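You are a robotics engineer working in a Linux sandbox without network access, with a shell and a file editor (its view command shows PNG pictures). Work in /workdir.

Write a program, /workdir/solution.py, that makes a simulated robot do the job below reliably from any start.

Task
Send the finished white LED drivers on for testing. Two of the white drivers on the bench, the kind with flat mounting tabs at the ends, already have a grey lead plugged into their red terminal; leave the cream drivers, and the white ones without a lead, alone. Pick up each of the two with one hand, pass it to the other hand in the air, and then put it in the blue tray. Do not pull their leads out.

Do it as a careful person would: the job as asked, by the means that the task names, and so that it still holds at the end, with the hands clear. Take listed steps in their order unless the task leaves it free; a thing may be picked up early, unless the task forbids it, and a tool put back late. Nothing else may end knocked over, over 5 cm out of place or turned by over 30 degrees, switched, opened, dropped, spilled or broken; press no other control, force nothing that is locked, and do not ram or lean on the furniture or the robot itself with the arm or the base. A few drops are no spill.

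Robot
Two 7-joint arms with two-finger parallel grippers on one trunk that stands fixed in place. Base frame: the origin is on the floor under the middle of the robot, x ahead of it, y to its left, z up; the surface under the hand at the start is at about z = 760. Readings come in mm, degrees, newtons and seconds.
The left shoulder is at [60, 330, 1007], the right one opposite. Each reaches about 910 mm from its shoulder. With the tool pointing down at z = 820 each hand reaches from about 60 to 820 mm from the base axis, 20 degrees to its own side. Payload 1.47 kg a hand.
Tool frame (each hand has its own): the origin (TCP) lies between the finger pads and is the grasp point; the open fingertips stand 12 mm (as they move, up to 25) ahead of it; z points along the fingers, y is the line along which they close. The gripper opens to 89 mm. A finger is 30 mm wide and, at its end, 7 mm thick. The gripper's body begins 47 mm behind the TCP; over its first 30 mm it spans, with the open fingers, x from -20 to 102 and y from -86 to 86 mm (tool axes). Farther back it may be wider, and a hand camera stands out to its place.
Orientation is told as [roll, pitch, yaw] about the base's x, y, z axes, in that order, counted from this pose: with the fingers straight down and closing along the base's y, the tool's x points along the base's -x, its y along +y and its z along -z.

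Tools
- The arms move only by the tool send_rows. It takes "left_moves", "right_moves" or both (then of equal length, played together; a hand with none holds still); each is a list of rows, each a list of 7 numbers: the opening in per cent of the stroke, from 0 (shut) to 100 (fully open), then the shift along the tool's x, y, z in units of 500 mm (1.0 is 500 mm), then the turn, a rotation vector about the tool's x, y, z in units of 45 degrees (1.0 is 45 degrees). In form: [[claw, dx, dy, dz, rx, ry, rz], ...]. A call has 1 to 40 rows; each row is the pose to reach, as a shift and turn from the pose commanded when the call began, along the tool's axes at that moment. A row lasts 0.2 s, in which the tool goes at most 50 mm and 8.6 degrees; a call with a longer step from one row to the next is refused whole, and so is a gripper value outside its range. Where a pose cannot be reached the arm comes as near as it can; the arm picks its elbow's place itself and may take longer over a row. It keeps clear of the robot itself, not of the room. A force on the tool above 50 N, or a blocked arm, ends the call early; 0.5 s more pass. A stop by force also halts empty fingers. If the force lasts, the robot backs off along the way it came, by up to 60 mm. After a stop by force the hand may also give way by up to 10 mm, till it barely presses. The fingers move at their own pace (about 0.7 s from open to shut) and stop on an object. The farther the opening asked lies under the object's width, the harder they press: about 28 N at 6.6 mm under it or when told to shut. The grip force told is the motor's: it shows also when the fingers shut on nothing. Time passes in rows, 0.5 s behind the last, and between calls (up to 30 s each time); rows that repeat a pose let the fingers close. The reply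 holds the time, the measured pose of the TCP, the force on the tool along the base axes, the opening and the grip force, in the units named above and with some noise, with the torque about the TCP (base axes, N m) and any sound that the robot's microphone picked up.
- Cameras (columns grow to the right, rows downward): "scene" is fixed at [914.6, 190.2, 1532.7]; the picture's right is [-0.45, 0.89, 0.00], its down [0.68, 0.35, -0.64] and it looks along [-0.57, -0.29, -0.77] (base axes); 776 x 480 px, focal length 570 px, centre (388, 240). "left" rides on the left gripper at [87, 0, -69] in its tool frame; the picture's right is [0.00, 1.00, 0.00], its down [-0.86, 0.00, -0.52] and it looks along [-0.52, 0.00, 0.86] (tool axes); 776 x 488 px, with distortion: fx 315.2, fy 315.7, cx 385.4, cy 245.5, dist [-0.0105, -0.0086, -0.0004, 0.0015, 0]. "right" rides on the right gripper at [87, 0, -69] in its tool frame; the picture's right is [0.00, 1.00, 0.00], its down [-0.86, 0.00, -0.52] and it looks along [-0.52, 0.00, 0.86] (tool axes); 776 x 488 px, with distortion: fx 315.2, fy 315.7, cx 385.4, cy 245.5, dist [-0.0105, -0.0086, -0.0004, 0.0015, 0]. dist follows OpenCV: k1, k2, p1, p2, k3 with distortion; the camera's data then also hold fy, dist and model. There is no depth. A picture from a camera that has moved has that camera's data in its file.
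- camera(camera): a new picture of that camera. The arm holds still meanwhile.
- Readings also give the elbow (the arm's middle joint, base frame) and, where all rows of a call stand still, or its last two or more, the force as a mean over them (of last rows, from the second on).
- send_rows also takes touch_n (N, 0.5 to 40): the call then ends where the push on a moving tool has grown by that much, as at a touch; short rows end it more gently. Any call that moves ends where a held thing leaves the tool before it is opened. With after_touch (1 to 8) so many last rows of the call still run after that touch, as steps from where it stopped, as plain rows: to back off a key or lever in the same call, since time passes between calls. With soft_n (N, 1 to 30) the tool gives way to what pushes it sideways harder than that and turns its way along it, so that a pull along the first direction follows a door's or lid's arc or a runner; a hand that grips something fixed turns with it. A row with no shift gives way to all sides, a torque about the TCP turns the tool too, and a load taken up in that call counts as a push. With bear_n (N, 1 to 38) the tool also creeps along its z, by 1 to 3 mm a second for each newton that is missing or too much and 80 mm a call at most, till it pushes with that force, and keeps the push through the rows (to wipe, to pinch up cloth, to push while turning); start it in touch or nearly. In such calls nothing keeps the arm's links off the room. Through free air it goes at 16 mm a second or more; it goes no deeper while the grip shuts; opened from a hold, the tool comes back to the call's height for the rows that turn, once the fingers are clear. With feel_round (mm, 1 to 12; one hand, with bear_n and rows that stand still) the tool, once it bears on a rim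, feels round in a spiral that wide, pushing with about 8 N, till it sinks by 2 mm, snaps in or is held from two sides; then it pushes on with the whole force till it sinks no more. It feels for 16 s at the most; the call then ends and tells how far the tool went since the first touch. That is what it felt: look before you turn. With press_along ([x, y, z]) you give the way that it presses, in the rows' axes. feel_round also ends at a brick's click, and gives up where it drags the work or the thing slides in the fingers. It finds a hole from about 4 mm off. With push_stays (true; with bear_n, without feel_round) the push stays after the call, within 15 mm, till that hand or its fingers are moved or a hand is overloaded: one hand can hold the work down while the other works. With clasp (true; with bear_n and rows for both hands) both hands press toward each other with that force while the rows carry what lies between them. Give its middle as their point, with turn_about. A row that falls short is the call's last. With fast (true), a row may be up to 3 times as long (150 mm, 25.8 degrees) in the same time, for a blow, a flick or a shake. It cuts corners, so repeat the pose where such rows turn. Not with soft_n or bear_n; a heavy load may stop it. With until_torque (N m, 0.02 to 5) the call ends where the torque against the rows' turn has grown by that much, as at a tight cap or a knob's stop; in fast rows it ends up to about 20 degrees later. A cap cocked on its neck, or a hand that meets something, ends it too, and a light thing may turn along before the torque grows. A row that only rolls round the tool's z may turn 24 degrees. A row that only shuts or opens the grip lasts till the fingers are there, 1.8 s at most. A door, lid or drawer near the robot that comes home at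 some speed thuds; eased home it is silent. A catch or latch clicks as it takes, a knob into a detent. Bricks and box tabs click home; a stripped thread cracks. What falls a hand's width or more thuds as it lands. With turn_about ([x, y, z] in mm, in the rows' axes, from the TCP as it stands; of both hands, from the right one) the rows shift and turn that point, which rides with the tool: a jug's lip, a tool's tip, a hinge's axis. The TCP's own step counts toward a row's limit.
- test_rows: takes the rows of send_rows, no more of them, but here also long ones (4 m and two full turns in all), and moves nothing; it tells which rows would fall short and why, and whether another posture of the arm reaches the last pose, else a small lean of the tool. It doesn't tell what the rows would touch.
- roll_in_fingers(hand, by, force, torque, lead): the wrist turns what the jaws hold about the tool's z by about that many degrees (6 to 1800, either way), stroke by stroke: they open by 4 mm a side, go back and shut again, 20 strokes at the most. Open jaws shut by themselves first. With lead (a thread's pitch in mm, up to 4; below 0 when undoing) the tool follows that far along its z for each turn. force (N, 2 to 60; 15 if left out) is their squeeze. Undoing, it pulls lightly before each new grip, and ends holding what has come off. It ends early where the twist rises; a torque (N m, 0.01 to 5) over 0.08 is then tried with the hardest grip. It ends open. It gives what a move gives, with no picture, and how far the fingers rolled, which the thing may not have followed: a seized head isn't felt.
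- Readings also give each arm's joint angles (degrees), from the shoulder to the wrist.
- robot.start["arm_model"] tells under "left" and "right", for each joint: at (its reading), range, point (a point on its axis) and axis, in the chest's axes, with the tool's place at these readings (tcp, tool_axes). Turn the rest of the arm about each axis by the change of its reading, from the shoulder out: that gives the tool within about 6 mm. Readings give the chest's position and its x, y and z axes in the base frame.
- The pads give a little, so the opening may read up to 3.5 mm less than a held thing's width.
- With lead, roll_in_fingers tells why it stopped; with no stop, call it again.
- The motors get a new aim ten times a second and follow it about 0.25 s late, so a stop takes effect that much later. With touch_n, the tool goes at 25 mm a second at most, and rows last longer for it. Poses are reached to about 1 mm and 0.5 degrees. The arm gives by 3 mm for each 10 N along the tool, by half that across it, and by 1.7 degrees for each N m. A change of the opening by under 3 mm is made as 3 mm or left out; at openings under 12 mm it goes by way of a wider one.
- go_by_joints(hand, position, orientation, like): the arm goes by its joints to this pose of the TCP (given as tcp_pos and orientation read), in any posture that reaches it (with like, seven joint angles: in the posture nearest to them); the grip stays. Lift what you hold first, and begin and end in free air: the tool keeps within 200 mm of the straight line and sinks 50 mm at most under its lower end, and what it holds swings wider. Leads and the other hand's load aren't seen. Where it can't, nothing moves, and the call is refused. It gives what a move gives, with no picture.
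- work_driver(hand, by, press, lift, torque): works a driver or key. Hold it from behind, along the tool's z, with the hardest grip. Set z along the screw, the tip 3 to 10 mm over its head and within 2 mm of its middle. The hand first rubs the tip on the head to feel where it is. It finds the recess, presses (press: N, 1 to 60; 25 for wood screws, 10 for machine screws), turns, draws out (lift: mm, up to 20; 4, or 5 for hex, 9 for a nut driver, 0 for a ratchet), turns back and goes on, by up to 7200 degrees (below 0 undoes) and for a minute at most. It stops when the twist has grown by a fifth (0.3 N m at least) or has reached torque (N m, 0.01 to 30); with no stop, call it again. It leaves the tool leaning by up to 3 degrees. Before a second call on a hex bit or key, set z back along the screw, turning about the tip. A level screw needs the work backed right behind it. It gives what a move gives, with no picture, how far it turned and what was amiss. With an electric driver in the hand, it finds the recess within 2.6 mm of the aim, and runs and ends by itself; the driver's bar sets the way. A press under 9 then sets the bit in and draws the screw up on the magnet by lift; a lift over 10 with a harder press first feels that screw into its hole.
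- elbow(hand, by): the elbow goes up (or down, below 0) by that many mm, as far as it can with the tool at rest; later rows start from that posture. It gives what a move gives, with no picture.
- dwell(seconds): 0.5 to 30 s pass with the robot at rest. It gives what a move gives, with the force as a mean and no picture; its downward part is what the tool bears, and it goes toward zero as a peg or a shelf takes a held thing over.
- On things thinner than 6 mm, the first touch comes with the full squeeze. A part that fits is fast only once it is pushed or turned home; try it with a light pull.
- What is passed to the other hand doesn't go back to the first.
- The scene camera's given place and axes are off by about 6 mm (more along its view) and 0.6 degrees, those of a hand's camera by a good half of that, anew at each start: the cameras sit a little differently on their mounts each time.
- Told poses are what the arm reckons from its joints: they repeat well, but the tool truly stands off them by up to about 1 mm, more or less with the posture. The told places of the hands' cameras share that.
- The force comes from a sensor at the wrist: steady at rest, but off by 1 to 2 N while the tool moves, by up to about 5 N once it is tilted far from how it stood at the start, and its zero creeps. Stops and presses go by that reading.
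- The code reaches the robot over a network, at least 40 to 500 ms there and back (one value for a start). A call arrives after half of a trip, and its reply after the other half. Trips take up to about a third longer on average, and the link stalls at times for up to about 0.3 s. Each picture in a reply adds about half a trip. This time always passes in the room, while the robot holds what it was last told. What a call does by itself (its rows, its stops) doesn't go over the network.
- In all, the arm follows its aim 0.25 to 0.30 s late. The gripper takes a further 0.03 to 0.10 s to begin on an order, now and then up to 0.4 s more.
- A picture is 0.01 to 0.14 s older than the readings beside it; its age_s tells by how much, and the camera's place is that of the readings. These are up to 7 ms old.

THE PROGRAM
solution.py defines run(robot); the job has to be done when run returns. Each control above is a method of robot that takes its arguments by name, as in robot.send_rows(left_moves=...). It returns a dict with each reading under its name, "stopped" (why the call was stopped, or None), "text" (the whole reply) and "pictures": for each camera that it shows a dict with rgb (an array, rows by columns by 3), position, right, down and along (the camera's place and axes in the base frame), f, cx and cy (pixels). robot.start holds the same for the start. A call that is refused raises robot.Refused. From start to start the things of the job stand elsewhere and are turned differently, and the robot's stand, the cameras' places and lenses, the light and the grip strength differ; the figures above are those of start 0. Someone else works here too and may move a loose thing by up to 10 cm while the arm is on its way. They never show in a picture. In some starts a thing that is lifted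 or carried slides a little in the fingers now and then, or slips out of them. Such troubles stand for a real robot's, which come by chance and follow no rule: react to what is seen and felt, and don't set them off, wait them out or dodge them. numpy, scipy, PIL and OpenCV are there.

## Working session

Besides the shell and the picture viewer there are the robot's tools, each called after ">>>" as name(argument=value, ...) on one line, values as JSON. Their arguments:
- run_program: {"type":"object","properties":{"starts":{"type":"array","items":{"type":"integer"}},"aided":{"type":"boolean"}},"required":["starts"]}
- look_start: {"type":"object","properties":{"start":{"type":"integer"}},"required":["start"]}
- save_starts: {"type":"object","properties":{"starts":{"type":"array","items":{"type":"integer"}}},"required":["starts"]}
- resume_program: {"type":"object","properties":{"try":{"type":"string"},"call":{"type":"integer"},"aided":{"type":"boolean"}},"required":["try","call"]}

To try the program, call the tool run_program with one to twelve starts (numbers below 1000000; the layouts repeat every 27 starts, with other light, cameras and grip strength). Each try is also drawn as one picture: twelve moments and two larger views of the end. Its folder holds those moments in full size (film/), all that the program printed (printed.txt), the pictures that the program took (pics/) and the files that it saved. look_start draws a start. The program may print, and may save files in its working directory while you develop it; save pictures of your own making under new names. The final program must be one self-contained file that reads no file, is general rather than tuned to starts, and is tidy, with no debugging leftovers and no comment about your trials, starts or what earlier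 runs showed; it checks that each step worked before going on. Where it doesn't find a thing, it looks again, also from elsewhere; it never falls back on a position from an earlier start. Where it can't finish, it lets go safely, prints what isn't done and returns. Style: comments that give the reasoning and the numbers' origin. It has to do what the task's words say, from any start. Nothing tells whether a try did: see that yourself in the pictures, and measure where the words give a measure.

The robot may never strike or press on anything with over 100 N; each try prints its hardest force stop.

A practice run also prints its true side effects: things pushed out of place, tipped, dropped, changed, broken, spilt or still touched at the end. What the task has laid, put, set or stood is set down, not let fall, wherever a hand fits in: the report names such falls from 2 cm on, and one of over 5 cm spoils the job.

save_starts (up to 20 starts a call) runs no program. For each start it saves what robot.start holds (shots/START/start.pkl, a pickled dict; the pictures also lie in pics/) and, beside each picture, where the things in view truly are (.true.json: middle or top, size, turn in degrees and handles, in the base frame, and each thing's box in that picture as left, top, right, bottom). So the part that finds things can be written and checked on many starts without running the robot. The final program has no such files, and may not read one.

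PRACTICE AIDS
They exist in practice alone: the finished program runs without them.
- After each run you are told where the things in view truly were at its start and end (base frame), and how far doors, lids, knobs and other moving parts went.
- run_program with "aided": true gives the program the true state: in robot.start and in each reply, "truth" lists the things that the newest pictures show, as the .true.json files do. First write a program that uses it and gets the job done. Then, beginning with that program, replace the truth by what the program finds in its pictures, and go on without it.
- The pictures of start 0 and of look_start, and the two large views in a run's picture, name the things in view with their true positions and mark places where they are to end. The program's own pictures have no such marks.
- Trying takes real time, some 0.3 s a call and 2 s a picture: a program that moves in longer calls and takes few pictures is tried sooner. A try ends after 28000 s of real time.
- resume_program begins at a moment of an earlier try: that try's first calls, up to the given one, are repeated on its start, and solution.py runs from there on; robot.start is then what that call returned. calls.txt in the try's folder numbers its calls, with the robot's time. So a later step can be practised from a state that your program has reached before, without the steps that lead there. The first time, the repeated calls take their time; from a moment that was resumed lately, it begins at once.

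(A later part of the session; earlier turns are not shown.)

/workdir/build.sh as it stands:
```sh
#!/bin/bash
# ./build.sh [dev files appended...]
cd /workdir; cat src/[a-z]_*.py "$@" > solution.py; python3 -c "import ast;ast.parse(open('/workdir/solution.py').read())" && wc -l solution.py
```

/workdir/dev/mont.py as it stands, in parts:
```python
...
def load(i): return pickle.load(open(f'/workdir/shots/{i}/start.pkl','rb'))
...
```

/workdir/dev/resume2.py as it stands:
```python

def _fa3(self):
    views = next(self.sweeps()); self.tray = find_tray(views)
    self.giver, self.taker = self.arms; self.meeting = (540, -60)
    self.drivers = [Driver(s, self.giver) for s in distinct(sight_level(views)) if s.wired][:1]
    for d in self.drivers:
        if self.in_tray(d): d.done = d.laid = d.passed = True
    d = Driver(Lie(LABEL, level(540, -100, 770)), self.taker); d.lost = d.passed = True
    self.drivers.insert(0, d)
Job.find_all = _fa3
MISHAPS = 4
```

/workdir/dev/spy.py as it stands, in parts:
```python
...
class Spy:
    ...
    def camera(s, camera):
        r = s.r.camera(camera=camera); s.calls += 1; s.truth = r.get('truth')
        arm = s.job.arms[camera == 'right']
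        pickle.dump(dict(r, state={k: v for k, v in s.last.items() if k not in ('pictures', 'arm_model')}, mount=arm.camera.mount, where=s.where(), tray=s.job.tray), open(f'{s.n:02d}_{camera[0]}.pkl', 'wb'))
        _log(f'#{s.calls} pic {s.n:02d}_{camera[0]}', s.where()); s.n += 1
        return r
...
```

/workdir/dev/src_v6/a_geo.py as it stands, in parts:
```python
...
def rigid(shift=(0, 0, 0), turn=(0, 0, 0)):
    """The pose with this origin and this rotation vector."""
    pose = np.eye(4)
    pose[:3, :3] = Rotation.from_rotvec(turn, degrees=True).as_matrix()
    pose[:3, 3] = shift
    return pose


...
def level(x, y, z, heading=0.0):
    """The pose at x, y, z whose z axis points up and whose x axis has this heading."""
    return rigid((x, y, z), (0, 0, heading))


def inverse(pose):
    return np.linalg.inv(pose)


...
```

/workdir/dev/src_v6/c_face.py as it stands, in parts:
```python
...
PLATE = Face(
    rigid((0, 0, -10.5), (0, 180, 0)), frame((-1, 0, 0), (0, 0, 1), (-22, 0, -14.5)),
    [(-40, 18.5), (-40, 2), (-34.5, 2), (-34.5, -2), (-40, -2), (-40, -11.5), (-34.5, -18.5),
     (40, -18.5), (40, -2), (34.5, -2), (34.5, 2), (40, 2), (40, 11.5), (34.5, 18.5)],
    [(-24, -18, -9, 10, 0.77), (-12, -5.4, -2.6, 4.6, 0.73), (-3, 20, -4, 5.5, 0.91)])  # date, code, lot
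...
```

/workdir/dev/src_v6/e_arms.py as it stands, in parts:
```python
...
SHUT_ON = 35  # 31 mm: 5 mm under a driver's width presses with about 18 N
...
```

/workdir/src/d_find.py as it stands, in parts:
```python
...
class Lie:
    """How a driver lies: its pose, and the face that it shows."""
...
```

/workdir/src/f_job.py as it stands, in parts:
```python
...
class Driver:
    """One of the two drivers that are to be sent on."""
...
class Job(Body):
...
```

```bash
cd /workdir && cat src/c_face.py src/d_find.py && diff dev/src_v6/f_job.py src/f_job.py | head -150
```

```text
# ------------------------------------------------------------------ the drivers
# A driver's own frame lies in the middle of its housing: x points to the end with the red
# terminal, z out of the printed top, and the lead runs off along -y. All its sizes here were
# measured in rectified close-ups.


def contrast(tone, step, fine):
    """The edges and ink of a rectified picture, capped so that no strong edge outvotes the rest."""
    return np.tanh((blur(tone, fine / step) - blur(tone, 3 * fine / step)) / 0.07)


def standard(values):
    """Centred and of length 1, so that the dot product of two is their correlation."""
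    return unit(values - values.mean())


class Face:
    """A flat face of a driver, drawn from its outline and its blocks of print."""

    HALF = 48  # half the side of the square that it is drawn on
    DOT = 0.25  # mm to a pixel of the drawing
    ROUGH = (2.0, 1.6)  # mm to a pixel, and of blur, for searching

    def __init__(self, place, grip, outline, ink):
        self.place = place  # in the driver's frame, z out of the face
        self.grip = grip  # the pose, in the driver's frame, of a tool that comes from this side
        self.height = 2 * np.linalg.norm(place[:3, 3])  # over the bench when this face is up
        self.outline = np.array(outline, float)
        shade = np.full(grid(self.HALF, self.HALF, self.DOT).shape[:2], 0.7, np.float32)
        inside = np.zeros(shade.shape, np.uint8)
        self._fill(shade, outline, 1.0)  # white plastic, brighter than the shade round it
        self._fill(inside, outline, 1)
        for x0, x1, y0, y1, grey in ink:
            self._fill(shade, [(x0, y0), (x1, y0), (x1, y1), (x0, y1)], grey)
        self.tone = np.log(blur(shade, 0.6 / self.DOT))
        self.zones = np.float32(inside + cv2.dilate(inside, np.ones((17, 17))))  # 2 on the face, 1 on a rim of 2 mm

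    def _fill(self, image, corners, value):
        cv2.fillPoly(image, [np.round((np.array(corners) + self.HALF) / self.DOT).astype(np.int32)], value)

    def _drawn(self, points, step, fine, rim=True):
        """The contrast that the face should show at a grid of its points, and where that counts."""
        at = ((points[..., :2] + self.HALF) / self.DOT).astype(np.float32)
        tone, zones = (cv2.remap(image, at, None, cv2.INTER_LINEAR, borderMode=cv2.BORDER_REPLICATE)
                       for image in (self.tone, self.zones))
        return contrast(tone, step, fine), zones > (0.5 if rim else 1.5)

    def _stencil(self, points):
        """A function that scores this face at every place of a rough picture, as drawn at these points."""
        wanted, area = self._drawn(points, *self.ROUGH)
        wanted[area], wanted[~area] = standard(wanted[area]), 0
        area, grain = area.astype(np.float32), 0.03 * area.sum()  # keeps a bare surface from scoring
        return lambda top: cv2.filter2D(top, -1, wanted) / np.sqrt(cv2.filter2D(top * top, -1, area) + grain)

    def _rough(self, view, points):
        return contrast(view.sample(view.tone, points), *self.ROUGH) * view.sees(points)

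    def search(self, view, height, most=4):
        """Rough poses of this face lying level at a height: the best matches over all headings."""
        ground, square = view.ground(height, self.ROUGH[0]), grid(self.HALF, self.HALF, self.ROUGH[0])
        top = self._rough(view, ground)
        headings = np.arange(0, 360, 6)  # half a step moves a driver's end by one pixel
        scores = [self._stencil(apply(level(0, 0, 0, -heading), square))(top) for heading in headings]
        best, which = np.max(scores, axis=0), np.argmax(scores, axis=0)
        rows, columns = np.nonzero((best == cv2.dilate(best, np.ones((15, 15)))) & (best > 0.35))
        order = np.argsort(-best[rows, columns])[:most]
        return [level(*ground[r, c], headings[which[r, c]]) for r, c in zip(rows[order], columns[order])]

    def shifted(self, poses, view):
        """For each pose that shows this face to the view: its best score within 20 mm, and the pose there."""
        half = abs(self.outline).max(axis=0) + 4
        stencil, points = self._stencil(grid(*half, self.ROUGH[0])), grid(*half + 20, self.ROUGH[0])
        near = (abs(points) <= 20).all(axis=2)
        for pose in poses:
            if unit(view.pose[:3, 3] - pose[:3, 3]) @ pose[:3, 2] > 0.4:  # at a flatter angle print blurs
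                scores = stencil(self._rough(view, apply(pose, points)))[near]
                yield scores.max(), pose @ rigid(points[near][scores.argmax()])

    def compare(self, view, fine, rim=True):
        """The drawing as a vector, and a function that gives the view's like vector for a pose."""
        step = 0.8 * fine
        points = grid(*(abs(self.outline).max(axis=0) + 7), step)
        wanted, area = self._drawn(points, step, fine, rim)

        def seen(pose):
            return standard(contrast(view.sample(view.tone, apply(pose, points)), step, fine)[area])

        return standard(wanted[area]), seen

    def fit(self, pose, view):
        """Aligns the face with the view, by Gauss-Newton steps from a pose right to about 3 mm.

        Returns the pose, and the correlation between drawing and picture there.
        """
        # On a ground half as bright, like the tray's floor, the sides and tabs shine round the label
        # and spoil its outline, so there its print alone is compared.
        tones = view.sample(view.tone, apply(pose, grid(50, 40, 4.0)))
        rim = self is not LABEL or np.percentile(tones, 90) - np.median(tones) < 0.65
        probes = [rigid(move[:3], move[3:]) for move in 0.4 * np.eye(6)]
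        for fine in (1.6, 0.9):
            wanted, seen = self.compare(view, fine, rim)
            for _ in range(12):
                now = seen(pose)
                slopes = np.column_stack([(seen(pose @ probe) - now) / 0.4 for probe in probes])
                move = np.linalg.solve(slopes.T @ slopes + 1e-4 * np.eye(6), slopes.T @ (wanted - now))
                pose = pose @ rigid(move[:3], move[3:])
                if abs(move).max() < 0.05:
                    break
            match = float(seen(pose) @ wanted)
            if match < 0.5:
                break
        return pose, match


# Ink is given as x from, x to, y from, y to, and brightness with white as 1.
# The two grips lie side by side: 33 mm leaves 3 mm between fingers 30 mm wide, and the finger at
# x = 11 ends 5 mm short of the lead. Fingertips reach 23 mm past the TCP, so from 14.5 mm they
# stop 2 mm short of the far face. The hand's camera is over the end away from the lead.
LABEL = Face(
    rigid((0, 0, 10.5)), frame((-1, 0, 0), (0, 0, -1), (11, 0, 14.5)),
    [(-30.2, -17.5), (18, -17.5), (18, 0), (30.2, 0), (30.2, 17.5), (-18, 17.5), (-18, 0), (-30.2, 0)],
    [(-1.4, 20.3, 4.3, 9.1, 0.52), (0.2, 18.8, 10.4, 15.3, 0.65), (22.5, 28.7, 5.9, 12.8, 0.55),  # rating, maker, code
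     (-15.7, -6.8, 10.2, 13.7, 0.82), (-15.8, -7.6, 3.9, 7.1, 0.82), (-28.8, -15.8, -10.6, -6.5, 0.8),  # signs
     (-14.7, 15.3, -2.6, -0.4, 0.85), (-8.3, 15.3, -11.6, -3.4, 0.89), (-18, 15.4, -15.5, -13.5, 0.76)])  # small print
PLATE = Face(
    rigid((0, 0, -10.5), (0, 180, 0)), frame((-1, 0, 0), (0, 0, 1), (-22, 0, -14.5)),
    [(-40, 18.5), (-40, 2), (-34.5, 2), (-34.5, -2), (-40, -2), (-40, -11.5), (-34.5, -18.5),
     (40, -18.5), (40, -2), (34.5, -2), (34.5, 2), (40, 2), (40, 11.5), (34.5, 18.5)],
    [(-24, -18, -9, 10, 0.77), (-12, -5.4, -2.6, 4.6, 0.73), (-3, 20, -4, 5.5, 0.91)])  # date, code, lot
# The side that the lead comes out of is up when a fall has left a driver standing. Its only ink is the
# red terminal. The grip is pitched so that the wrist, 45 mm in radius, passes the upright lead's plug.
SIDE = Face(
    frame((1, 0, 0), (0, -1, 0), (0, -17.5, 0)), frame((-1, 0, 0), (0, 1, 0), (-19, -26, 0)) @ rigid(turn=(0, -12, 0)),
    [(-31, -10.5), (29, -10.5), (29, 3), (18, 3), (18, 10.5), (-31, 10.5)], [(18, 29, -8, 3, 0.45)])


FACES = LABEL, PLATE
HOUSING = box((-40, 40), (-18.5, 18.5), (-10.5, 10.5))  # round the housing and its tabs


def trace_lead(pose, view):
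    """Follows a cable from the red terminal of a driver at this pose.

    Returns how clearly the weakest quarter of it stands out (a step in log brightness), and its
    course in the driver's frame. The lead is stiff, so a parabola describes it.
    """
    along = np.linspace(0.1, 0.9, 40)
    slant, bend = (a.reshape(-1, 1) for a in np.meshgrid(np.arange(-45, 46, 2.5), np.arange(-30, 31, 2.5)))
    courses = np.stack(np.broadcast_arrays(33 + slant * along + bend * along ** 2, -14 - 94 * along, 0.0), axis=-1)
    points = apply(pose, courses.reshape(-1, 1, 3) + np.outer(np.arange(-4, 4.1), (1, 0, 0)))
    points = points.reshape(len(courses), -1, 3)
    profiles = view.sample(view.tone, points).reshape(len(courses), 4, -1, 9).mean(axis=2)
    # Second differences answer to a line of 4 mm, but not to the even slope of a shadow.
    lines = abs(2 * profiles[..., 2:-2] - profiles[..., :-4] - profiles[..., 4:]).max(axis=2) / 2
    clear = np.where(view.sees(points).all(axis=1), lines.min(axis=1), 0)
    return float(clear.max()), courses[np.argmax(clear)]


class Lie:
    """How a driver lies: its pose, and the face that it shows."""

    def __init__(self, face, pose):
        self.face, self.pose = face, pose
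        self.centre, self.top = pose[:3, 3], pose @ face.place
        self.tilt = np.degrees(np.arccos(np.clip(self.top[2, 2], -1, 1)))

    def away(self, other):
        """The distance from another, seen from above: a view tells the height least well."""
        return np.linalg.norm((self.centre - other.centre)[:2])

    def moved(self, by):
        return Lie(self.face, by @ self.pose)


class Sighting(Lie):
    """A driver as one view shows it."""

    def __init__(self, face, rough, view):
        """Fits the face from a rough pose of it."""
        fitted, self.match = face.fit(rough, view)
        pose = fitted @ inverse(face.place)
        # One view tells the distance only by the size: to a pixel, which is 5 per cent at 300 mm.
        # Within that the driver is taken to rest on the bench, and it never lies under it.
        sight = pose[:3, 3] - view.pose[:3, 3]
        to_bench = (BENCH - 1 - apply(pose, HOUSING)[:, 2].min()) / sight[2]
        super().__init__(face, rigid(sight * min(to_bench, np.linalg.norm(sight) / 6000)) @ pose)
        self.view = view
        # A face correlates with its drawing at 0.8 to 0.9, at about 0.65 where a wall shades or
        # partly hides it; other things reach 0.56 at most.
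        self.real, self.likely = self.match > 0.68, self.match > 0.58
        self.lead, self.course = trace_lead(self.pose, view) if self.likely else (0.0, None)
        # A cable gives 0.06 to 0.2, bare or scratched bench up to 0.03, and up on a stack the next one's edge 0.08.
        self.wired = self.lead > (0.05 if self.centre[2] < BENCH + 40 else 0.1)


class Standing(Lie):
    """A driver on its side, as several views together show it: one view of that blank side tells too little."""

    def __init__(self, terminal, views):
        """Fits the side round the place of its red terminal."""
        compares = [SIDE.compare(view, 2.4) for view in views]  # so coarse that the lead in front does not count

        def top(at):
            return level(*at[:2], terminal[2], at[2]) @ rigid((-23.5, 2.5, 0))

        def miss(at):
            return -standard(sum(seen(top(at)) for _, seen in compares)) @ compares[0][0]

        def lead(view):  # it may sag any way, so it is traced in the upright plane that faces the camera
            foot = apply(self.pose, (33, 0, 0))
            dx, dy, _ = view.pose[:3, 3] - foot
            return trace_lead(level(*foot, np.degrees(np.arctan2(dx, -dy))) @ rigid((-33, 0, 0), (-90, 0, 0)), view)

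        best = refine(miss, min(((*terminal[:2], heading) for heading in range(0, 360, 10)), key=miss), (2, 2, 5))
        super().__init__(SIDE, top(best) @ inverse(SIDE.place))
        self.view = min(views, key=lambda view: np.linalg.norm(view.pixels(terminal) - view.centre))
        self.match, self.course = -miss(best), lead(self.view)[1]
        self.real = self.match > 0.7  # it gives 0.7 to 0.9, the foot of a stack up to 0.66
        self.wired = self.real and np.median([lead(view)[0] for view in views]) > 0.06


def distinct(sightings):
    """The best sighting of each driver, wired ones first. Centres lie a housing's width apart at least."""
    drivers = []
    for sighting in sorted((s for s in sightings if s.real), key=lambda s: (not s.wired, -s.match)):
        if all(sighting.away(known) > 30 for known in drivers):
            drivers.append(sighting)
    return drivers


def sight_level(views, faces=FACES, lifts=(0,)):
    """Sightings of drivers that lie about level with one of these faces up, this far above the bench."""
    return [Sighting(face, rough, view) for view, face, lift in itertools.product(views, faces, lifts)
            for rough in face.search(view, BENCH + face.height + lift)]


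def sight_tilted(view, point, headings):
    """Sightings of a driver in any attitude, with its centre near a point.

    The stiff lead cannot point into the bench, so the driver can only be rolled lead upward.
    """
    poses = [level(*point, heading) @ rigid(turn=(0, pitch, 0)) @ rigid(turn=(-roll, 0, 0))
             for heading in headings for pitch in (-22, 0, 22) for roll in range(0, 181, 18)]
    tries = [(score, face, rough) for face in FACES
             for score, rough in face.shifted([pose @ face.place for pose in poses], view)]
    return [Sighting(face, rough, view) for _, face, rough in sorted(tries, key=lambda t: -t[0])[:5]]


def sight_rolled(views):
    """Sightings of drivers that are rolled far over, lead upward. They are found by the red terminal on top."""
    ground = apply(level(600, 0, BENCH + SIDE.height), grid(300, 750, 2.0))  # what the arms reach of the bench
    covers = [view.sees(ground) for view in views]
    reds = [np.log((view.rgb[..., 0] + 10) / (view.rgb[..., 1] + 10)) for view in views]  # 0.8 on a terminal
    votes = sum(cover & (view.sample(red, ground) > 0.5) for view, cover, red in zip(views, covers, reds))
    votes = blur(np.float32(votes), 1.5)
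    # Views agree on its place only at its true height. One in a stack shows in under a third of them.
    agreed = votes > np.maximum(1.2, 0.4 * sum(covers))
    for terminal in ground[agreed & (votes == cv2.dilate(votes, np.ones((15, 15))))]:
        seen = Standing(terminal, [view for view in views if view.sees(terminal)])
        if seen.wired:  # one that leans on something looks much the same, but it also shows a face from above
            leaning = sight_tilted(seen.view, seen.centre, heading_of(seen.pose) + np.arange(-10, 11, 10))
            yield next((s for s in distinct(leaning) if s.wired and s.tilt < 55), seen)


def sight_near(lie, view):
    """The best sighting of a driver that should lie about like this."""
    seen = [Sighting(lie.face, lie.top, view)]
    if seen[0].match < 0.8:
        seen += sight_tilted(view, lie.centre, heading_of(lie.pose) + np.arange(-30, 31, 10))
    return max(seen, key=lambda s: s.match)


def sight_load(face, load, tool, view):
    """The pose of a held driver in the tool's frame, sought round this one; None if it is not seen."""
    wanted, seen = face.compare(view, 1.1)

    def slid(by):  # the jaws leave it free only to shift along x and z and to pitch about y
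        return rigid((by[0], 0, by[1]), (0, by[2], 0)) @ load

    def miss(by):
        return -seen(tool @ slid(by) @ face.place) @ wanted

    first = min(itertools.product(range(-10, 11, 2), range(-4, 17, 2), (-12, 0, 12)), key=miss)
    best = refine(miss, first, (1, 1, 4))
    return slid(best) if -miss(best) > 0.45 else None  # in the hand's shade it matches at 0.55 to 0.85


# ------------------------------------------------------------------ the tray
# Its frame lies on the bench under its middle, with x along the longer side.

TRAY_HALF = np.array([100.0, 75.0])  # at the rim, outside; measured as the drivers were
TRAY_RIM, TRAY_FLOOR = 40.0, 3.0
TRAY_HULL = np.vstack([box((inset - x, x - inset), (inset - y, y - inset), (z,))
                       for x, y in (TRAY_HALF - (4, 0), TRAY_HALF - (0, 4))  # rounded corners
                       for z, inset in ((0, 3), (TRAY_RIM, 0))])  # the walls lean out by 3 mm


def outside_tray(tray, points):
    """How far the points lie outside the tray's outline, seen from above; below 0 is inside."""
    return (abs(apply(inverse(tray), points)[..., :2]) - TRAY_HALF).max(axis=-1)


def tray_evidence(view):
    """For each pixel: 1 for the tray's blue, -1 for other things, 0 where the hand may hide it."""
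    _, green, blue = np.moveaxis(np.log(blur(view.rgb, 1.0) + 10), 2, 0)
    cast = np.median((blue - green)[view.tone >= np.percentile(view.tone, 90)])  # the brightest tenth is white
    # Log blue over green is 0.25 or more on the tray, and 0.1 at most on the bench and the teal floor.
    evidence = np.clip((blue - green - cast - 0.17) / 0.06, -1, 1)
    hidden = evidence[int(view.centre[1] + 0.08 * view.focal[1]):]  # from the fingertips' row down
    hidden[hidden < 0] = 0
    return evidence


def find_tray(views, guess=None):
    """The tray's pose, or None if the views don't show it (near the guess, if there is one)."""
    evidence = [tray_evidence(view) for view in views]
    if guess is None:
        step = 5.0
        ground = apply(level(500, 0, BENCH + TRAY_RIM / 2), grid(450, 750, step))  # all that the arms reach
        votes = sum(view.sample(e, ground) * view.sees(ground) for view, e in zip(views, evidence))
        votes = np.clip(votes, -1, 1).astype(np.float32)
        headings = np.arange(0, 180, 10)
        outs = [outside_tray(level(0, 0, 0, heading), grid(160, 160, step)) for heading in headings]
        scores = [cv2.filter2D(votes, -1, (out < 0) - 0.5 * ((out > 10) & (out < 35))) for out in outs]
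        which, row, column = np.unravel_index(np.argmax(scores), np.shape(scores))
        guess = level(*ground[row, column, :2], BENCH, headings[which])

    def outlines(place):
        for view, e in zip(views, evidence):
            corners = view.pixels(apply(level(place[0], place[1], BENCH, place[2]), TRAY_HULL))
            hull = np.round(cv2.convexHull(corners) * 16).astype(np.int32)
            yield e, cv2.fillConvexPoly(np.zeros(e.shape, np.uint8), hull, 255, cv2.LINE_AA, 4)

    place = refine(lambda at: -sum(np.vdot(e, inside) for e, inside in outlines(at)),
                   (*guess[:2, 3], heading_of(guess)), (10, 10, 6))

    # The outline must be blue but for what lies in it, and a band round it must not be.
    blue = other = beyond = 0
    for e, inside in outlines(place):
        band = cv2.dilate(inside, np.ones((27, 27))) > cv2.dilate(inside, np.ones((11, 11)))
        blue += (e[inside > 0] > 0).sum()
        other += (e[inside > 0] < 0).sum()
        beyond += (e[band] > 0).sum()
    if blue > 5000 and other < 0.5 * blue and beyond < 0.015 * blue:
        return level(place[0], place[1], BENCH, place[2])
    return None


# ------------------------------------------------------------------ free room


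def finger_room(grip, tips_only=False):
    """Points that the open fingers take up, in the driver's frame, with 2 mm to spare.

    They stand from 22 to 29 mm off its middle at the tips, and to 38 mm at the height of a rim.
    """
    points = grid(17, 31 if tips_only else 40, 2.0).reshape(-1, 3)
    return points[abs(points[:, 1]) > 19] + (grip[0, 3], 0, 0)


def on_wall(tray, points):
    return abs(outside_tray(tray, points) + 3) < 4  # from the rim's outside to the wall's foot


def crowding(poses, grip, seen, view, tray):
    """How much would be in the way of this driver, and of the fingers beside it, at each pose."""
    step = 2.0
    ground = view.ground(BENCH + 5, step)
    tone = view.sample(view.tone, ground)
    busy = np.maximum(abs(contrast(tone, step, 1.4)) - 0.25, 0)  # edges, less the grain
    # What is under half as bright as the bench, and not the tray, is the floor or some dark thing.
    busy[(tone < np.percentile(view.tone, 90) - 0.8) & (outside_tray(tray, ground) > 0)] = 1
    if view is seen.view:  # the driver, its shadow and its lead go along, so they are not in the way
        own = np.zeros(view.tone.shape, np.uint8)
        cv2.fillConvexPoly(own, cv2.convexHull(view.pixels(apply(seen.pose, HOUSING * 1.12))).astype(np.int32), 1)
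        cable = np.vstack([seen.course - (7, 0, 0), seen.course[::-1] + (7, 0, 0)])
        cv2.fillPoly(own, [view.pixels(apply(seen.pose, cable)).astype(np.int32)], 1)
        busy[view.sample(own, ground) > 0] = 0
    busy[~view.sees(ground)] = 1
    busy[on_wall(tray, ground)] = 5

    def under(points):
        at = np.array([(apply(pose, points) - ground[0, 0])[:, :2] / step for pose in poses], np.float32)
        return cv2.remap(busy.astype(np.float32), at, None, cv2.INTER_LINEAR, borderValue=1).mean(axis=1)

    return 2 * under(finger_room(grip)) + under(grid(41, 19, 2.0).reshape(-1, 3)) + 0.2 * under(seen.course)
7a8,9
> HANG = 75  # a driver that has swung down in the fingers reaches up to 70 mm lower than it should
> BALANCE = 3  # the lead shifts a driver's centre of mass about this far toward the red end
181c183,188
<     def grasp_of(self, lie):
---
>     def grip_on(self, driver):
>         """The grip in the driver's frame. The taker need leave no room, so it holds it where it balances."""
>         grip = driver.lie.face.grip
>         return rigid((BALANCE - grip[0, 3], 0, 0)) @ grip if driver.hand is self.taker else grip
> 
>     def grasp_of(self, driver):
183c190
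<         top = lie.top
---
>         lie, top = driver.lie, driver.lie.top
187c194
<         return top @ inverse(lie.face.place) @ lie.face.grip
---
>         return top @ inverse(lie.face.place) @ self.grip_on(driver)
192c199
<             grasp = self.grasp_of(driver.lie)
---
>             grasp = self.grasp_of(driver)
213c220
<         aim = self.grasp_of(driver.lie)
---
>         aim = self.grasp_of(driver)
217c224
<         grasp = self.grasp_of(driver.lie)
---
>         grasp = self.grasp_of(driver)
230c237
<                 arm.face, arm.load = driver.lie.face, rigid((0, 0, short)) @ inverse(driver.lie.face.grip)
---
>                 arm.face, arm.load = driver.lie.face, rigid((0, 0, short)) @ inverse(self.grip_on(driver))
241c248
<         costs = crowding([rigid(s) @ seen.pose for s in shifts], seen, seen.view, self.tray)
---
>         costs = crowding([rigid(s) @ seen.pose for s in shifts], self.grip_on(driver), seen, seen.view, self.tray)
255,256c262,263
<         It is gripped across its 21 mm, lifted by 4 mm and leaned by 40 degrees. Its balance is
<         at 30, so from there it lies down as the fingers leave.
---
>         It is gripped across its 21 mm and leaned by 40 degrees. It would tip at 30, so from there
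>         it lies down as the fingers leave.
258,259c265
<         seen, lift = driver.lie, rigid((0, 0, 4))
<         grasp = seen.pose @ SIDE.grip
---
>         seen, grasp = driver.lie, driver.lie.pose @ SIDE.grip
265,269c271,274
<         def cost(way):  # what lies there, and how far the leaning hand would be from reaching
<             tool = rolled(40 * way) @ grasp
<             return (crowding([rolled(90 * way) @ seen.pose], seen, seen.view, self.tray)[0]
<                     + 0.02 * apart(arm.leaned(tool), tool)[1])
< 
---
>         tools = {way: rolled(40 * way) @ grasp for way in (1, -1)}
>         strain = {way: apart(arm.leaned(tool), tool)[1] for way, tool in tools.items()}  # lean needed to reach
>         costs = {way: 0.03 * strain[way]
>                  + crowding([rolled(90 * way) @ seen.pose], SIDE.grip, seen, seen.view, self.tray)[0] for way in tools}
279,281c284,287
<             self.move({arm: lift @ grasp})
<             for way in sorted((1, -1), key=cost):  # the force reads up to 5 N off as the tool tilts
<                 if not self.move({arm: lift @ rolled(40 * way) @ grasp}, touch_n=8):
---
>             for way in sorted(costs, key=costs.get):
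>                 lift = rigid((0, 0, 4 + strain[way]))  # keeps it off the bench: its far end dips 1 mm a degree
>                 self.move({arm: lift @ grasp})
>                 if not self.move({arm: lift @ tools[way]}, touch_n=8):  # the force reads 5 N off as the tool tilts
299c305
<             cramped = on_wall(self.tray, apply(lie.pose, finger_room(lie.face, tips_only=slid))).any()
---
>             cramped = on_wall(self.tray, apply(lie.pose, finger_room(self.grip_on(driver), tips_only=slid))).any()
379c385
<         self.move({arm: back(release(), 60)})  # a finger's tips clear the rim by 20 mm
---
>         self.move({arm: back(release(), HANG)})
404c410
<         release = poses[np.argmin(crowding(poses, driver.lie, view, self.tray))] @ inverse(arm.load)
---
>         release = poses[np.argmin(crowding(poses, arm.face.grip, driver.lie, view, self.tray))] @ inverse(arm.load)
410,416c416,422
<         for height in (60, 25, -8):  # the last is past its place, so that it is sure to touch
<             if self.move({arm: raised(release, release[2, 3] + height)}, **({"touch_n": 2.5} if height < 60 else {})):
<                 break
<         # On a lead it bears 4 mm early. Higher up it would fall off what it has met, so try afresh;
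<         # but one that hangs aslant stands on its lower end by then.
<         if arm.pose[2, 3] > release[2, 3] + 12 and driver.fumbles < FUMBLES:
<             raise Trouble("something lies where the driver should go")
---
>         self.move({arm: raised(release, release[2, 3] + HANG)})
>         self.move({arm: raised(release, release[2, 3] - 8)}, touch_n=2.5)  # past its place, so it is sure to touch
>         if arm.pose[2, 3] > release[2, 3] + 12:  # on a lead it bears 4 to 7 mm early
>             if driver.fumbles < FUMBLES:  # it would fall off what it has met, so try afresh
>                 raise Trouble("something lies where the driver should go")
>             # It hangs aslant and stands on its red end. Drawn back under a light push, it swings level.
>             self.follow({arm: arm.pose @ rigid((20, 0, 0))}, pace=1.0, bear_n=4)
```

```bash
cd /workdir && cp -r src dev/src_v7 && ./build.sh dev/spy.py dev/resume2.py && cat dev/ev.py | head -40
```

```text
1377 solution.py
import sys,re
# compact event view: ev.py run [first_call last_call]
run=sys.argv[1]; lo=int(sys.argv[2]) if len(sys.argv)>2 else 0; hi=int(sys.argv[3]) if len(sys.argv)>3 else 9999
out=[];n=0;pic='';where=''
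for l in open(f'/workdir/runs/{run}/log.txt'):
    l=l.rstrip(); m=re.match(r'#(\d+) ',l)
    if m: n=int(m[1])
    if not lo<=n<=hi: continue
    p=l.split()
    if m and p[1]=='pic': pic,where=p[2],p[3] if len(p)>3 else ''
    elif m:
        w=p[3]
        if w.endswith('grip') and 'pick' in w: out.append(f'#{n}grip{p[5]}')
        elif w.endswith('slide') and (not out or not out[-1].endswith('slide')): out.append(f'#{n}slide')
        elif 'tool got' in l and 'pick' in w: out.append(f'#{n}touch')
        elif w.endswith('grip') and ('hand_over' in w or 'set_down' in w): out.append(f'#{n}{w.split(">")[-2]}')
    elif p[0]=='seen':
        if 'find_all' in where: continue
        g=re.match(r'\s+seen (\w)\w+ \[(.*?)\] hd (\S+) tilt (\S+) m (\S+) lead (\S+) err (.*)',l)
        try: e=eval(g[7]); e=round(sum(x*x for x in e)**.5)
        except Exception: e='-'
        if 'survey' in where and (e=='-' or e>60 or float(g[5])<0.62): continue
        out.append(f'{pic}:{g[1]}t{g[4]}m{g[5][2:]}l{g[6][2:]}e{e}')
    elif p[0] in('SABOTAGE','PRINT'): out.append('\n'+f'#{n} '+l[:90].replace('PRINT ','').replace('Setback: the ',''))
    elif p[0] not in('tray','load','END'): out.append('\n'+l)
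print(' '.join(out))
```

>>> resume_program(try="034_start121", call=167)

```text
start 121: the program ran to its end; ended at 540 s after 80 calls; force stops 0; side effects: none; picture: runs/039_start121/film.png
truly, at the start (base frame, mm): wired flanged led driver middle [505.0, 127.0, 770.0], turned -137.0 degrees; tray wired top [543.0, -417.0, 763.0], turned -149.0 degrees; wired flanged led driver middle [582.0, 222.0, 770.0], turned 147.0 degrees; lead plug middle [451.0, 51.0, 764.0], turned to -0.7 degrees (shut 0.0, open 75.0); lead plug middle [503.0, 64.0, 766.0], turned to -0.2 degrees (shut 0.0, open 75.0); lead plug middle [512.0, 86.0, 769.0], turned to -1.4 degrees (shut 0.0, open 75.0); lead cable middle [498.0, 74.0, 762.0], turned to -0.6 degrees (shut 0.0, open 75.0); lead plug middle [532.0, 55.0, 768.0], turned to -0.5 degrees (shut 0.0, open 75.0); terminal release button middle [493.0, 153.0, 775.0], slid to -0.0 (shut 0.0, open 2.0); output lead middle [536.0, 88.0, 762.0], turned -68.0 degrees; lead plug middle [549.0, 76.0, 764.0], turned to 0.0 degrees (shut 0.0, open 75.0); lead cable middle [549.0, 90.0, 765.0], turned to -0.2 degrees (shut 0.0, open 75.0); TO TEST tray middle [543.0, -417.0, 780.0], turned -149.0 degrees; lead cable middle [561.0, 105.0, 767.0], turned to -1.2 degrees (shut 0.0, open 75.0); output lead middle [502.0, 166.0, 772.0], turned -137.0 degrees; lead cable middle [573.0, 88.0, 768.0], turned to -1.0 degrees (shut 0.0, open 75.0)
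truly, at the end (base frame, mm): wired flanged led driver middle [601.0, -418.0, 775.0], turned 36.0 degrees; tray wired top [543.0, -417.0, 763.0], turned -149.0 degrees; wired flanged led driver middle [494.0, -430.0, 781.0], turned -150.0 degrees; terminal release button middle [488.0, -403.0, 781.0], slid to -0.0 (shut 0.0, open 2.0); terminal screwdriver middle [469.0, 489.0, 768.0], turned 60.0 degrees; output lead middle [500.0, -393.0, 775.0], turned -150.0 degrees; lead plug middle [484.0, -443.0, 768.0], turned to 2.6 degrees (shut 0.0, open 75.0); lead cable middle [529.0, -376.0, 774.0], turned to -1.5 degrees (shut 0.0, open 75.0); lead cable middle [532.0, -422.0, 769.0], turned to -6.0 degrees (shut 0.0, open 75.0); flanged led driver middle [634.0, 335.0, 874.0], turned 30.0 degrees; TO TEST tray middle [543.0, -417.0, 780.0], turned -149.0 degrees; terminal release button middle [564.0, 458.0, 779.0], slid to -0.0 (shut 0.0, open 2.0); flanged led driver middle [605.0, 302.0, 833.0], turned 27.0 degrees; flanged led driver middle [633.0, 337.0, 853.0], turned 30.0 degrees; led driver middle [566.0, 433.0, 770.0], turned -157.0 degrees; flanged led driver middle [603.0, 305.0, 812.0], turned 28.0 degrees
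truly, parts that move: lead plug turns from 0 (shut) to 75 (open) degrees: -0.7 at the start, -0.7 to -0.6 on the way, -0.6 at the end; lead plug turns from 0 (shut) to 75 (open) degrees: -0.2 at the start, -0.4 to -0.2 on the way, -0.4 at the end; lead plug turns from 0 (shut) to 75 (open) degrees: -1.4 at the start, -1.4 to -1.4 on the way, -1.4 at the end; lead cable turns from 0 (shut) to 75 (open) degrees: -0.6 at the start, -0.6 to -0.6 on the way, -0.6 at the end; lead plug turns from 0 (shut) to 75 (open) degrees: -0.5 at the start, -0.8 to -0.5 on the way, -0.8 at the end; terminal release button slides from 0 (shut) to 2 (open) mm: -0 at the start, -0 to -0 on the way, -0 at the end; lead plug turns from 0 (shut) to 75 (open) degrees: 0 at the start, -0.3 to 0 on the way, -0.1 at the end; lead cable turns from 0 (shut) to 75 (open) degrees: -0.2 at the start, -0.3 to -0.2 on the way, -0.3 at the end
Setback: the driver slipped out of the right hand.
Both drivers lie in the tray.
```

```bash
cd /workdir && python3 dev/ev.py 039_start121 && grep -n "load\|set_down" runs/039_start121/log.txt | cut -c1-200
```

```text
#22gripw20.8 #25gripw30.0 11_r:Lt3m87l18e- 12_r:Lt2m87l08e- #34touch 13_r:Lt3m88l16e- #38slide #39touch #40slide 14_r:Lt5m9l1e- 15_r:Lt3m89l09e- #48gripw37.0 
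#50 driver slipped out of the right hand. 19_r:Lt3m9l12e- 20_r:Lt2m85l06e- #67gripw35.6 #75set_down 23_r:Lt10m8l28e- 23_r:Pt6m92l09e- 
#80 Both drivers lie in the tray.
96:     load ([1.6, 0.0, 15.5], [0.0, -1.0, 0.0])
100:#73 t=526.5 send place>set_down r[496.5,-425.5,863.9][0,1,121] w35.6 F[0,-1,0] J[10,3,-22,131,0,44,47] 
101:#74 t=530.2 send place>set_down r[496.5,-425.9,796.6][-0,2,121] w35.6 F[0,-1,2] J[8,12,-20,134,6,32,42] ose now lies on the row's line, as far along as the tool got
102:#75 t=531.7 send place>set_down>grip r[496.4,-425.9,796.7][-0,2,121] w44.9 F[-0,-1,1] J[8,12,-20,134,6,33,42] 
103:#76 t=532.9 send place>set_down r[495.5,-425.1,844.6][-0,2,121] w44.9 F[0,-1,1] J[9,5,-21,133,1,40,46] 
```

View /workdir/runs/039_start121/film.png

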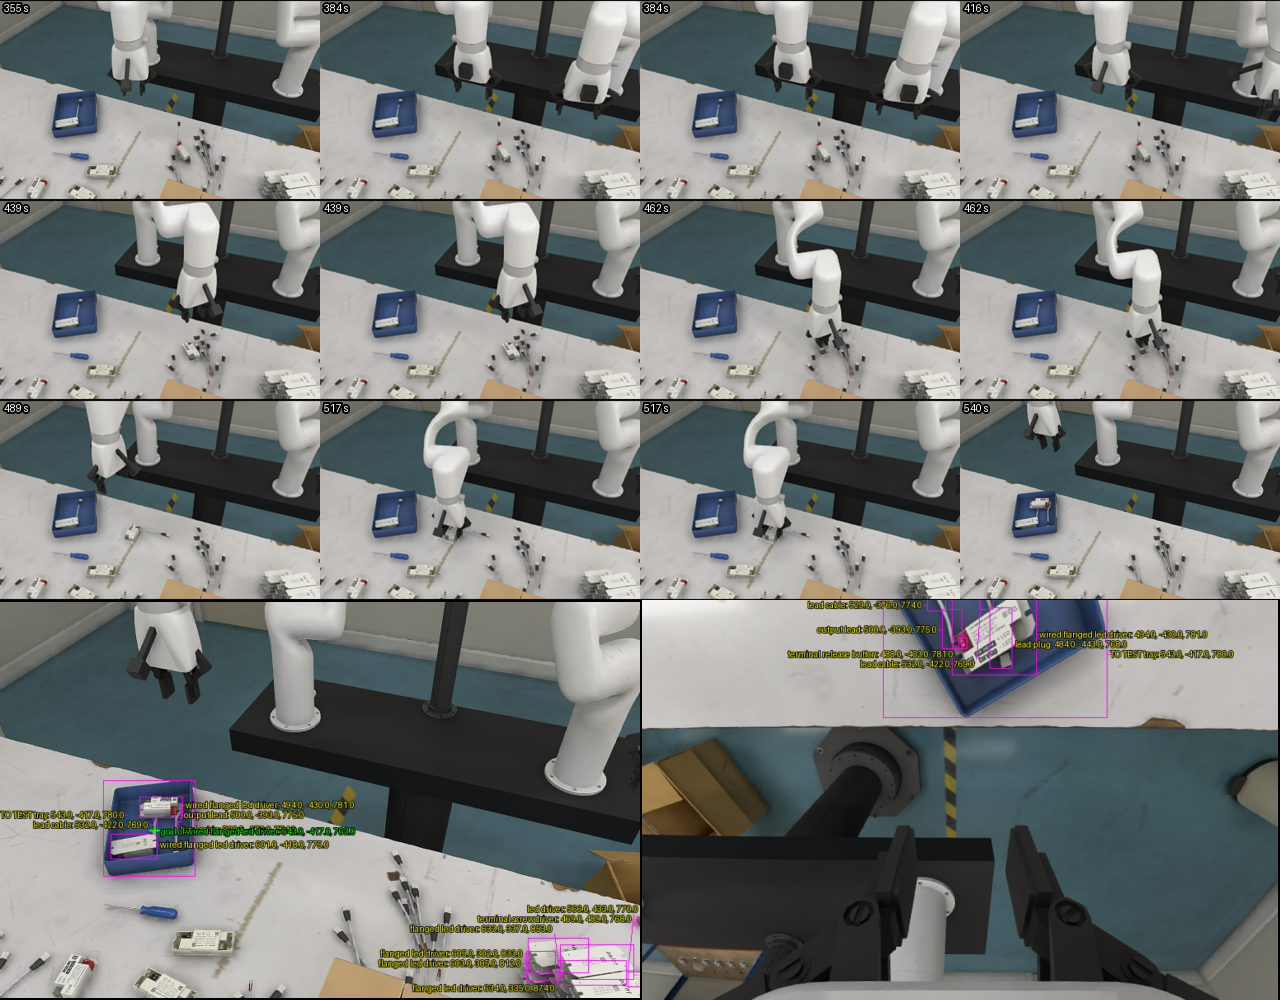

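```bash
cd /workdir && grep -n "#22[0-9]\|#23[0-9]\|#6[0-9] \|#7[0-9] " runs/038_start121/log.txt | cut -c1-190 | tail -30; sed -n 225,236p runs/038_start121/calls.txt | cut -c1-160; ls runs/038_start121/*.pkl | tail -8; cat src/b_view.py | head -70
```

```text
98:#60 t=534.5 send pick>take r[501.4,-47.8,815][0,0,-74] w44.9 F[0,-1,1] J[7,24,26,114,-15,44,-63] 
99:#61 t=536.6 send pick>take r[501,-48.3,784.6][0,0,-74] w44.9 F[0,-1,1] J[8,27,24,115,-17,40,-61] 
100:#62 t=538.5 send pick>take>grip r[500.9,-48.3,784.7][0,0,-74] w37.0 F[-0,-1,1] J[8,27,24,115,-17,40,-61] 
101:#63 t=540.9 send pick>rise r[499.7,-48.3,950.2][0,0,-74] w37.0 F[0,-1,1] J[4,12,30,106,-6,62,-68] 
102:#64 t=544.0 send place>view_tray r[544.4,-417.5,951.6][-0,-0,-59] w37.0 F[0,-1,1] J[-19,5,9,113,-1,61,-130] 
103:#65 pic 22_r place>view_tray
106:#66 t=546.1 send place r[499.9,-432.5,849.2][0,-0,-59] w37.0 F[-0,-0,5] J[-21,6,8,130,-1,42,-132] 
107:#67 pic 23_r place
109:#68 t=547.3 send place>set_down r[501.2,-433.3,849.5][0,0,-60] w37.0 F[-1,0,7] J[-21,6,8,130,-1,43,-132] 
110:#69 t=548.3 send place>set_down r[500.8,-433.5,849.4][0,0,-60] w37.0 F[0,-1,2] J[-21,6,8,130,-1,43,-132] ose now lies on the row's line, as far along as the tool got
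112:#70 t=550.2 send draw_back>park>rise r[500.3,-433,950.2][-0,0,-60] w36.0 F[0,-1,0] J[-21,-2,7,122,0,60,-134] 
113:#71 t=554.5 send draw_back>park r[539.9,-120.9,979.8][-0,-0,-180] w36.0 F[0,-1,0] J[1,10,24,102,-4,67,26] 
114:#72 t=558.7 send place>view_tray r[541.4,-416.3,950.2][0,0,-60] w36.0 F[0,-1,0] J[-21,4,11,114,-1,60,-130] 
115:#73 pic 24_r place>view_tray
118:#74 t=560.8 send place r[501.4,-432.6,852.3][1,-0,-59] w36.0 F[-1,1,9] J[-23,6,10,130,-1,43,-133] 
119:#75 t=561.9 send place r[500.5,-432.5,851.6][0,-0,-59] w36.3 F[-1,2,15] J[-23,6,10,130,-1,42,-132] 
121:#76 t=563.3 send draw_back>park>rise r[499.8,-433.2,941.3][-0,0,-59] w36.3 F[0,-1,0] J[-22,-1,9,123,0,58,-133] 
122:#77 t=564.3 send draw_back>park>rise r[500.4,-431.9,949.8][0,-1,-59] w36.3 F[0,-1,0] J[-22,-2,9,123,0,58,-133] 
123:#78 t=568.6 send draw_back>park r[540.1,-120,981.7][-0,0,-180] w36.3 F[0,-0,0] J[-4,11,30,102,-6,67,27] 
124:#79 t=572.8 send place>view_tray r[541.6,-416.7,948.7][0,0,-60] w36.3 F[0,-1,0] J[-28,5,18,114,-1,61,-129] 
225 532.7 s send_rows
226 532.8 s camera
227 534.5 s send_rows
228 536.6 s send_rows
229 538.5 s send_rows
230 540.9 s send_rows
231 544.0 s send_rows
232 544.0 s camera
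233 546.1 s send_rows
234 546.2 s camera
235 547.3 s send_rows
236 548.3 s send_rows
runs/038_start121/19_r.pkl
runs/038_start121/20_r.pkl
runs/038_start121/21_r.pkl
runs/038_start121/22_r.pkl
runs/038_start121/23_r.pkl
runs/038_start121/24_r.pkl
runs/038_start121/25_r.pkl
runs/038_start121/26_r.pkl


# ------------------------------------------------------------------ cameras


class View:
    """A picture from a hand's camera, with the geometry that maps the room into it."""

    def __init__(self, picture, camera):
        self.camera = camera
        self.rgb = np.asarray(picture["rgb"], np.float32)
        # On a log scale a contrast does not depend on the light; the 10 tames grain in the dark.
        self.tone = np.log(blur(self.rgb.mean(axis=2), 0.6) + 10)
        self.told = np.eye(4)
        self.told[:3] = np.column_stack([picture[k] for k in ("right", "down", "along", "position")])
        self.focal = np.array([picture["f"], picture.get("fy", picture["f"])], float)
        self.centre = np.array([picture["cx"], picture["cy"]], float)
        self.lens = picture.get("dist", [0] * 5)

    @property
    def pose(self):
        return self.told @ self.camera.mount

    def pixels(self, points):
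        """Where points of the room fall in the picture; far outside it for those behind the camera."""
        seen = apply(inverse(self.pose), points)
        ideal = seen[..., :2] / np.maximum(seen[..., 2:], 1e-3)
        # The lens polynomial folds back beyond the picture's corners, which lie at r2 = 2.2.
        beyond = np.maximum(np.linalg.norm(ideal, axis=-1, keepdims=True) / 1.7, 1)
        x, y = np.moveaxis(ideal / beyond, -1, 0)
        r2 = x * x + y * y
        k1, k2, p1, p2, k3 = self.lens
        radial = 1 + r2 * (k1 + r2 * (k2 + r2 * k3))
        bent = np.stack([x * radial + 2 * p1 * x * y + p2 * (r2 + 2 * x * x),
                         y * radial + 2 * p2 * x * y + p1 * (r2 + 2 * y * y)], axis=-1)
        return (bent * np.minimum(beyond, 20) * self.focal + self.centre).astype(np.float32)

    def sees(self, points):
        at = self.pixels(points)
        return ((at >= 1) & (at <= np.array(self.tone.shape[::-1]) - 2)).all(axis=-1)

    def sample(self, image, points):
        """The values of an image of this view at a grid of points of the room."""
        return cv2.remap(image, self.pixels(points), None, cv2.INTER_LINEAR, borderMode=cv2.BORDER_REPLICATE)

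    def ground(self, height, step):
        """A grid on the level plane at this height, over the part that this view shows well."""
        eye, along = self.pose[:3, 3], self.pose[:3, 2]
        rise = eye[2] - height
        middle = eye + 0.35 * rise * along  # the fingers hide most of what lies farther out
        return apply(level(middle[0], middle[1], height), grid(1.2 * rise, 1.2 * rise, step))


class Camera:
    """A hand's camera, which works out how it sits on its mount.

    Its told place is off by up to 8 mm at the bench, twice the room that the open jaws have
    beside a driver. Marks seen from several poses of the hand show that error: the lines of
    sight to one mark meet only once the mount is right.
    """

    SPREAD = np.array([3.0, 3.0, 3.0, 0.3, 0.3, 0.3])  # of the mount, from the robot's description

    def __init__(self):
        self.mount = np.eye(4)
        self.calibrated = False
        self.pairs = []  # told poses of two views, and the lines of sight to the marks in both

    def calibrate(self, views):
        """Refines the mount from views taken with the tool upright, if they share enough marks."""
```

```bash
cd /workdir && python3 - <<'E'
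import pickle,glob,numpy as np
m={}
for f in sorted(glob.glob('runs/038_start121/*.pkl')):
    d=pickle.load(open(f,'rb')); m[f[-5]]=d['mount']; tray=d['tray']
open('dev/resume3.py','w').write(f'''
def _fa4(self):
    self.arms[0].camera.mount = np.array({m['l'].tolist()}); self.arms[1].camera.mount = np.array({m['r'].tolist()})
    for a in self.arms: a.camera.calibrated = True
    self.tray = np.array({tray.tolist()})
    self.giver, self.taker = self.arms; self.meeting = (540, -60)
    first = Driver(Lie(PLATE, level(601, -418, 775, 36) @ rigid(turn=(0, 180, 0))), self.taker); first.done = first.laid = first.passed = True
    d = Driver(Lie(PLATE, level(500, -48, 770)), self.taker); d.passed = True
    self.taker.load, self.taker.face, self.taker.opening = inverse(PLATE.grip), PLATE, SHUT_ON
    self.drivers = [d, first]
Job.find_all = _fa4
MISHAPS = 6
''')
E
grep -n "seen" runs/038_start121/log.txt | tail -8 | cut -c1-150; ./build.sh dev/spy.py dev/resume3.py
```

```text
83:     seen PLATE [600.9, -421.6, 770.2] hd 125 tilt 2 m 0.69 lead 0.11 err [-0.1, -3.6, -3.8]
84:     seen PLATE [506.7, -69.0, 772.0] hd -74 tilt 4 m 0.87 lead 0.09 err [-0.3, 1.0, 2.0]
90:     seen PLATE [506.7, -69.0, 770.3] hd -74 tilt 1 m 0.79 lead 0.09 err [-0.3, 1.0, 0.3]
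91:     seen PLATE [506.7, -69.0, 770.2] hd -74 tilt 1 m 0.79 lead 0.08 err [-0.3, 1.0, 0.2]
92:     seen PLATE [506.7, -69.0, 770.2] hd -74 tilt 1 m 0.79 lead 0.09 err [-0.3, 1.0, 0.2]
93:     seen PLATE [506.7, -69.0, 770.3] hd -74 tilt 1 m 0.79 lead 0.09 err [-0.3, 1.0, 0.3]
94:     seen PLATE [506.7, -69.1, 770.2] hd -74 tilt 1 m 0.79 lead 0.08 err [-0.3, 0.9, 0.2]
97:     seen PLATE [506.7, -69.1, 770.3] hd -74 tilt 2 m 0.85 lead 0.02 err [-0.3, 0.9, 0.3]
1378 solution.py
```

>>> resume_program(try="038_start121", call=231)

```text
start 121: the program ran to its end; ended at 727 s after 71 calls; force stops 0; side effects: none; picture: runs/040_start121/film.png
truly, at the start (base frame, mm): wired flanged led driver middle [505.0, 127.0, 770.0], turned -137.0 degrees; tray wired top [543.0, -417.0, 763.0], turned -149.0 degrees; wired flanged led driver middle [582.0, 222.0, 770.0], turned 147.0 degrees; lead plug middle [451.0, 51.0, 764.0], turned to -0.7 degrees (shut 0.0, open 75.0); lead plug middle [503.0, 64.0, 766.0], turned to -0.2 degrees (shut 0.0, open 75.0); lead plug middle [512.0, 86.0, 769.0], turned to -1.4 degrees (shut 0.0, open 75.0); lead cable middle [498.0, 74.0, 762.0], turned to -0.6 degrees (shut 0.0, open 75.0); lead plug middle [532.0, 55.0, 768.0], turned to -0.5 degrees (shut 0.0, open 75.0); terminal release button middle [493.0, 153.0, 775.0], slid to -0.0 (shut 0.0, open 2.0); output lead middle [536.0, 88.0, 762.0], turned -68.0 degrees; lead plug middle [549.0, 76.0, 764.0], turned to 0.0 degrees (shut 0.0, open 75.0); lead cable middle [549.0, 90.0, 765.0], turned to -0.2 degrees (shut 0.0, open 75.0); TO TEST tray middle [543.0, -417.0, 780.0], turned -149.0 degrees; lead cable middle [561.0, 105.0, 767.0], turned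 to -1.2 degrees (shut 0.0, open 75.0); output lead middle [502.0, 166.0, 772.0], turned -137.0 degrees; lead cable middle [573.0, 88.0, 768.0], turned to -1.0 degrees (shut 0.0, open 75.0)
truly, at the end (base frame, mm): wired flanged led driver middle [601.0, -418.0, 775.0], turned 35.0 degrees; tray wired top [543.0, -417.0, 763.0], turned -149.0 degrees; wired flanged led driver middle [499.0, -429.0, 781.0], turned -149.0 degrees; terminal release button middle [493.0, -401.0, 781.0], slid to -0.0 (shut 0.0, open 2.0); terminal screwdriver middle [469.0, 489.0, 768.0], turned 60.0 degrees; output lead middle [504.0, -391.0, 774.0], turned -149.0 degrees; lead plug middle [483.0, -443.0, 768.0], turned to 2.7 degrees (shut 0.0, open 75.0); lead cable middle [533.0, -374.0, 772.0], turned to -4.2 degrees (shut 0.0, open 75.0); lead cable middle [532.0, -422.0, 769.0], turned to -6.0 degrees (shut 0.0, open 75.0); TO TEST tray middle [543.0, -417.0, 780.0], turned -149.0 degrees; flanged led driver middle [634.0, 335.0, 874.0], turned 30.0 degrees; flanged led driver middle [605.0, 302.0, 833.0], turned 27.0 degrees; flanged led driver middle [633.0, 337.0, 853.0], turned 30.0 degrees; terminal release button middle [564.0, 458.0, 779.0], slid to -0.0 (shut 0.0, open 2.0); led driver middle [566.0, 433.0, 770.0], turned -157.0 degrees; flanged led driver middle [603.0, 305.0, 812.0], turned 28.0 degrees
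truly, parts that move: lead plug turns from 0 (shut) to 75 (open) degrees: -0.7 at the start, -0.7 to -0.6 on the way, -0.6 at the end; lead plug turns from 0 (shut) to 75 (open) degrees: -0.2 at the start, -0.2 to -0.2 on the way, -0.2 at the end; lead plug turns from 0 (shut) to 75 (open) degrees: -1.4 at the start, -1.4 to -1.4 on the way, -1.4 at the end; lead cable turns from 0 (shut) to 75 (open) degrees: -0.6 at the start, -0.6 to -0.6 on the way, -0.6 at the end; lead plug turns from 0 (shut) to 75 (open) degrees: -0.5 at the start, -0.5 to -0.5 on the way, -0.5 at the end; terminal release button slides from 0 (shut) to 2 (open) mm: -0 at the start, -0 to -0 on the way, -0 at the end; lead plug turns from 0 (shut) to 75 (open) degrees: 0 at the start, 0 to 0 on the way, 0 at the end; lead cable turns from 0 (shut) to 75 (open) degrees: -0.2 at the start, -0.2 to -0.2 on the way, -0.2 at the end
Setback: the driver slipped out of the right hand.
Setback: the driver slipped out of the right hand.
Both drivers lie in the tray.
```

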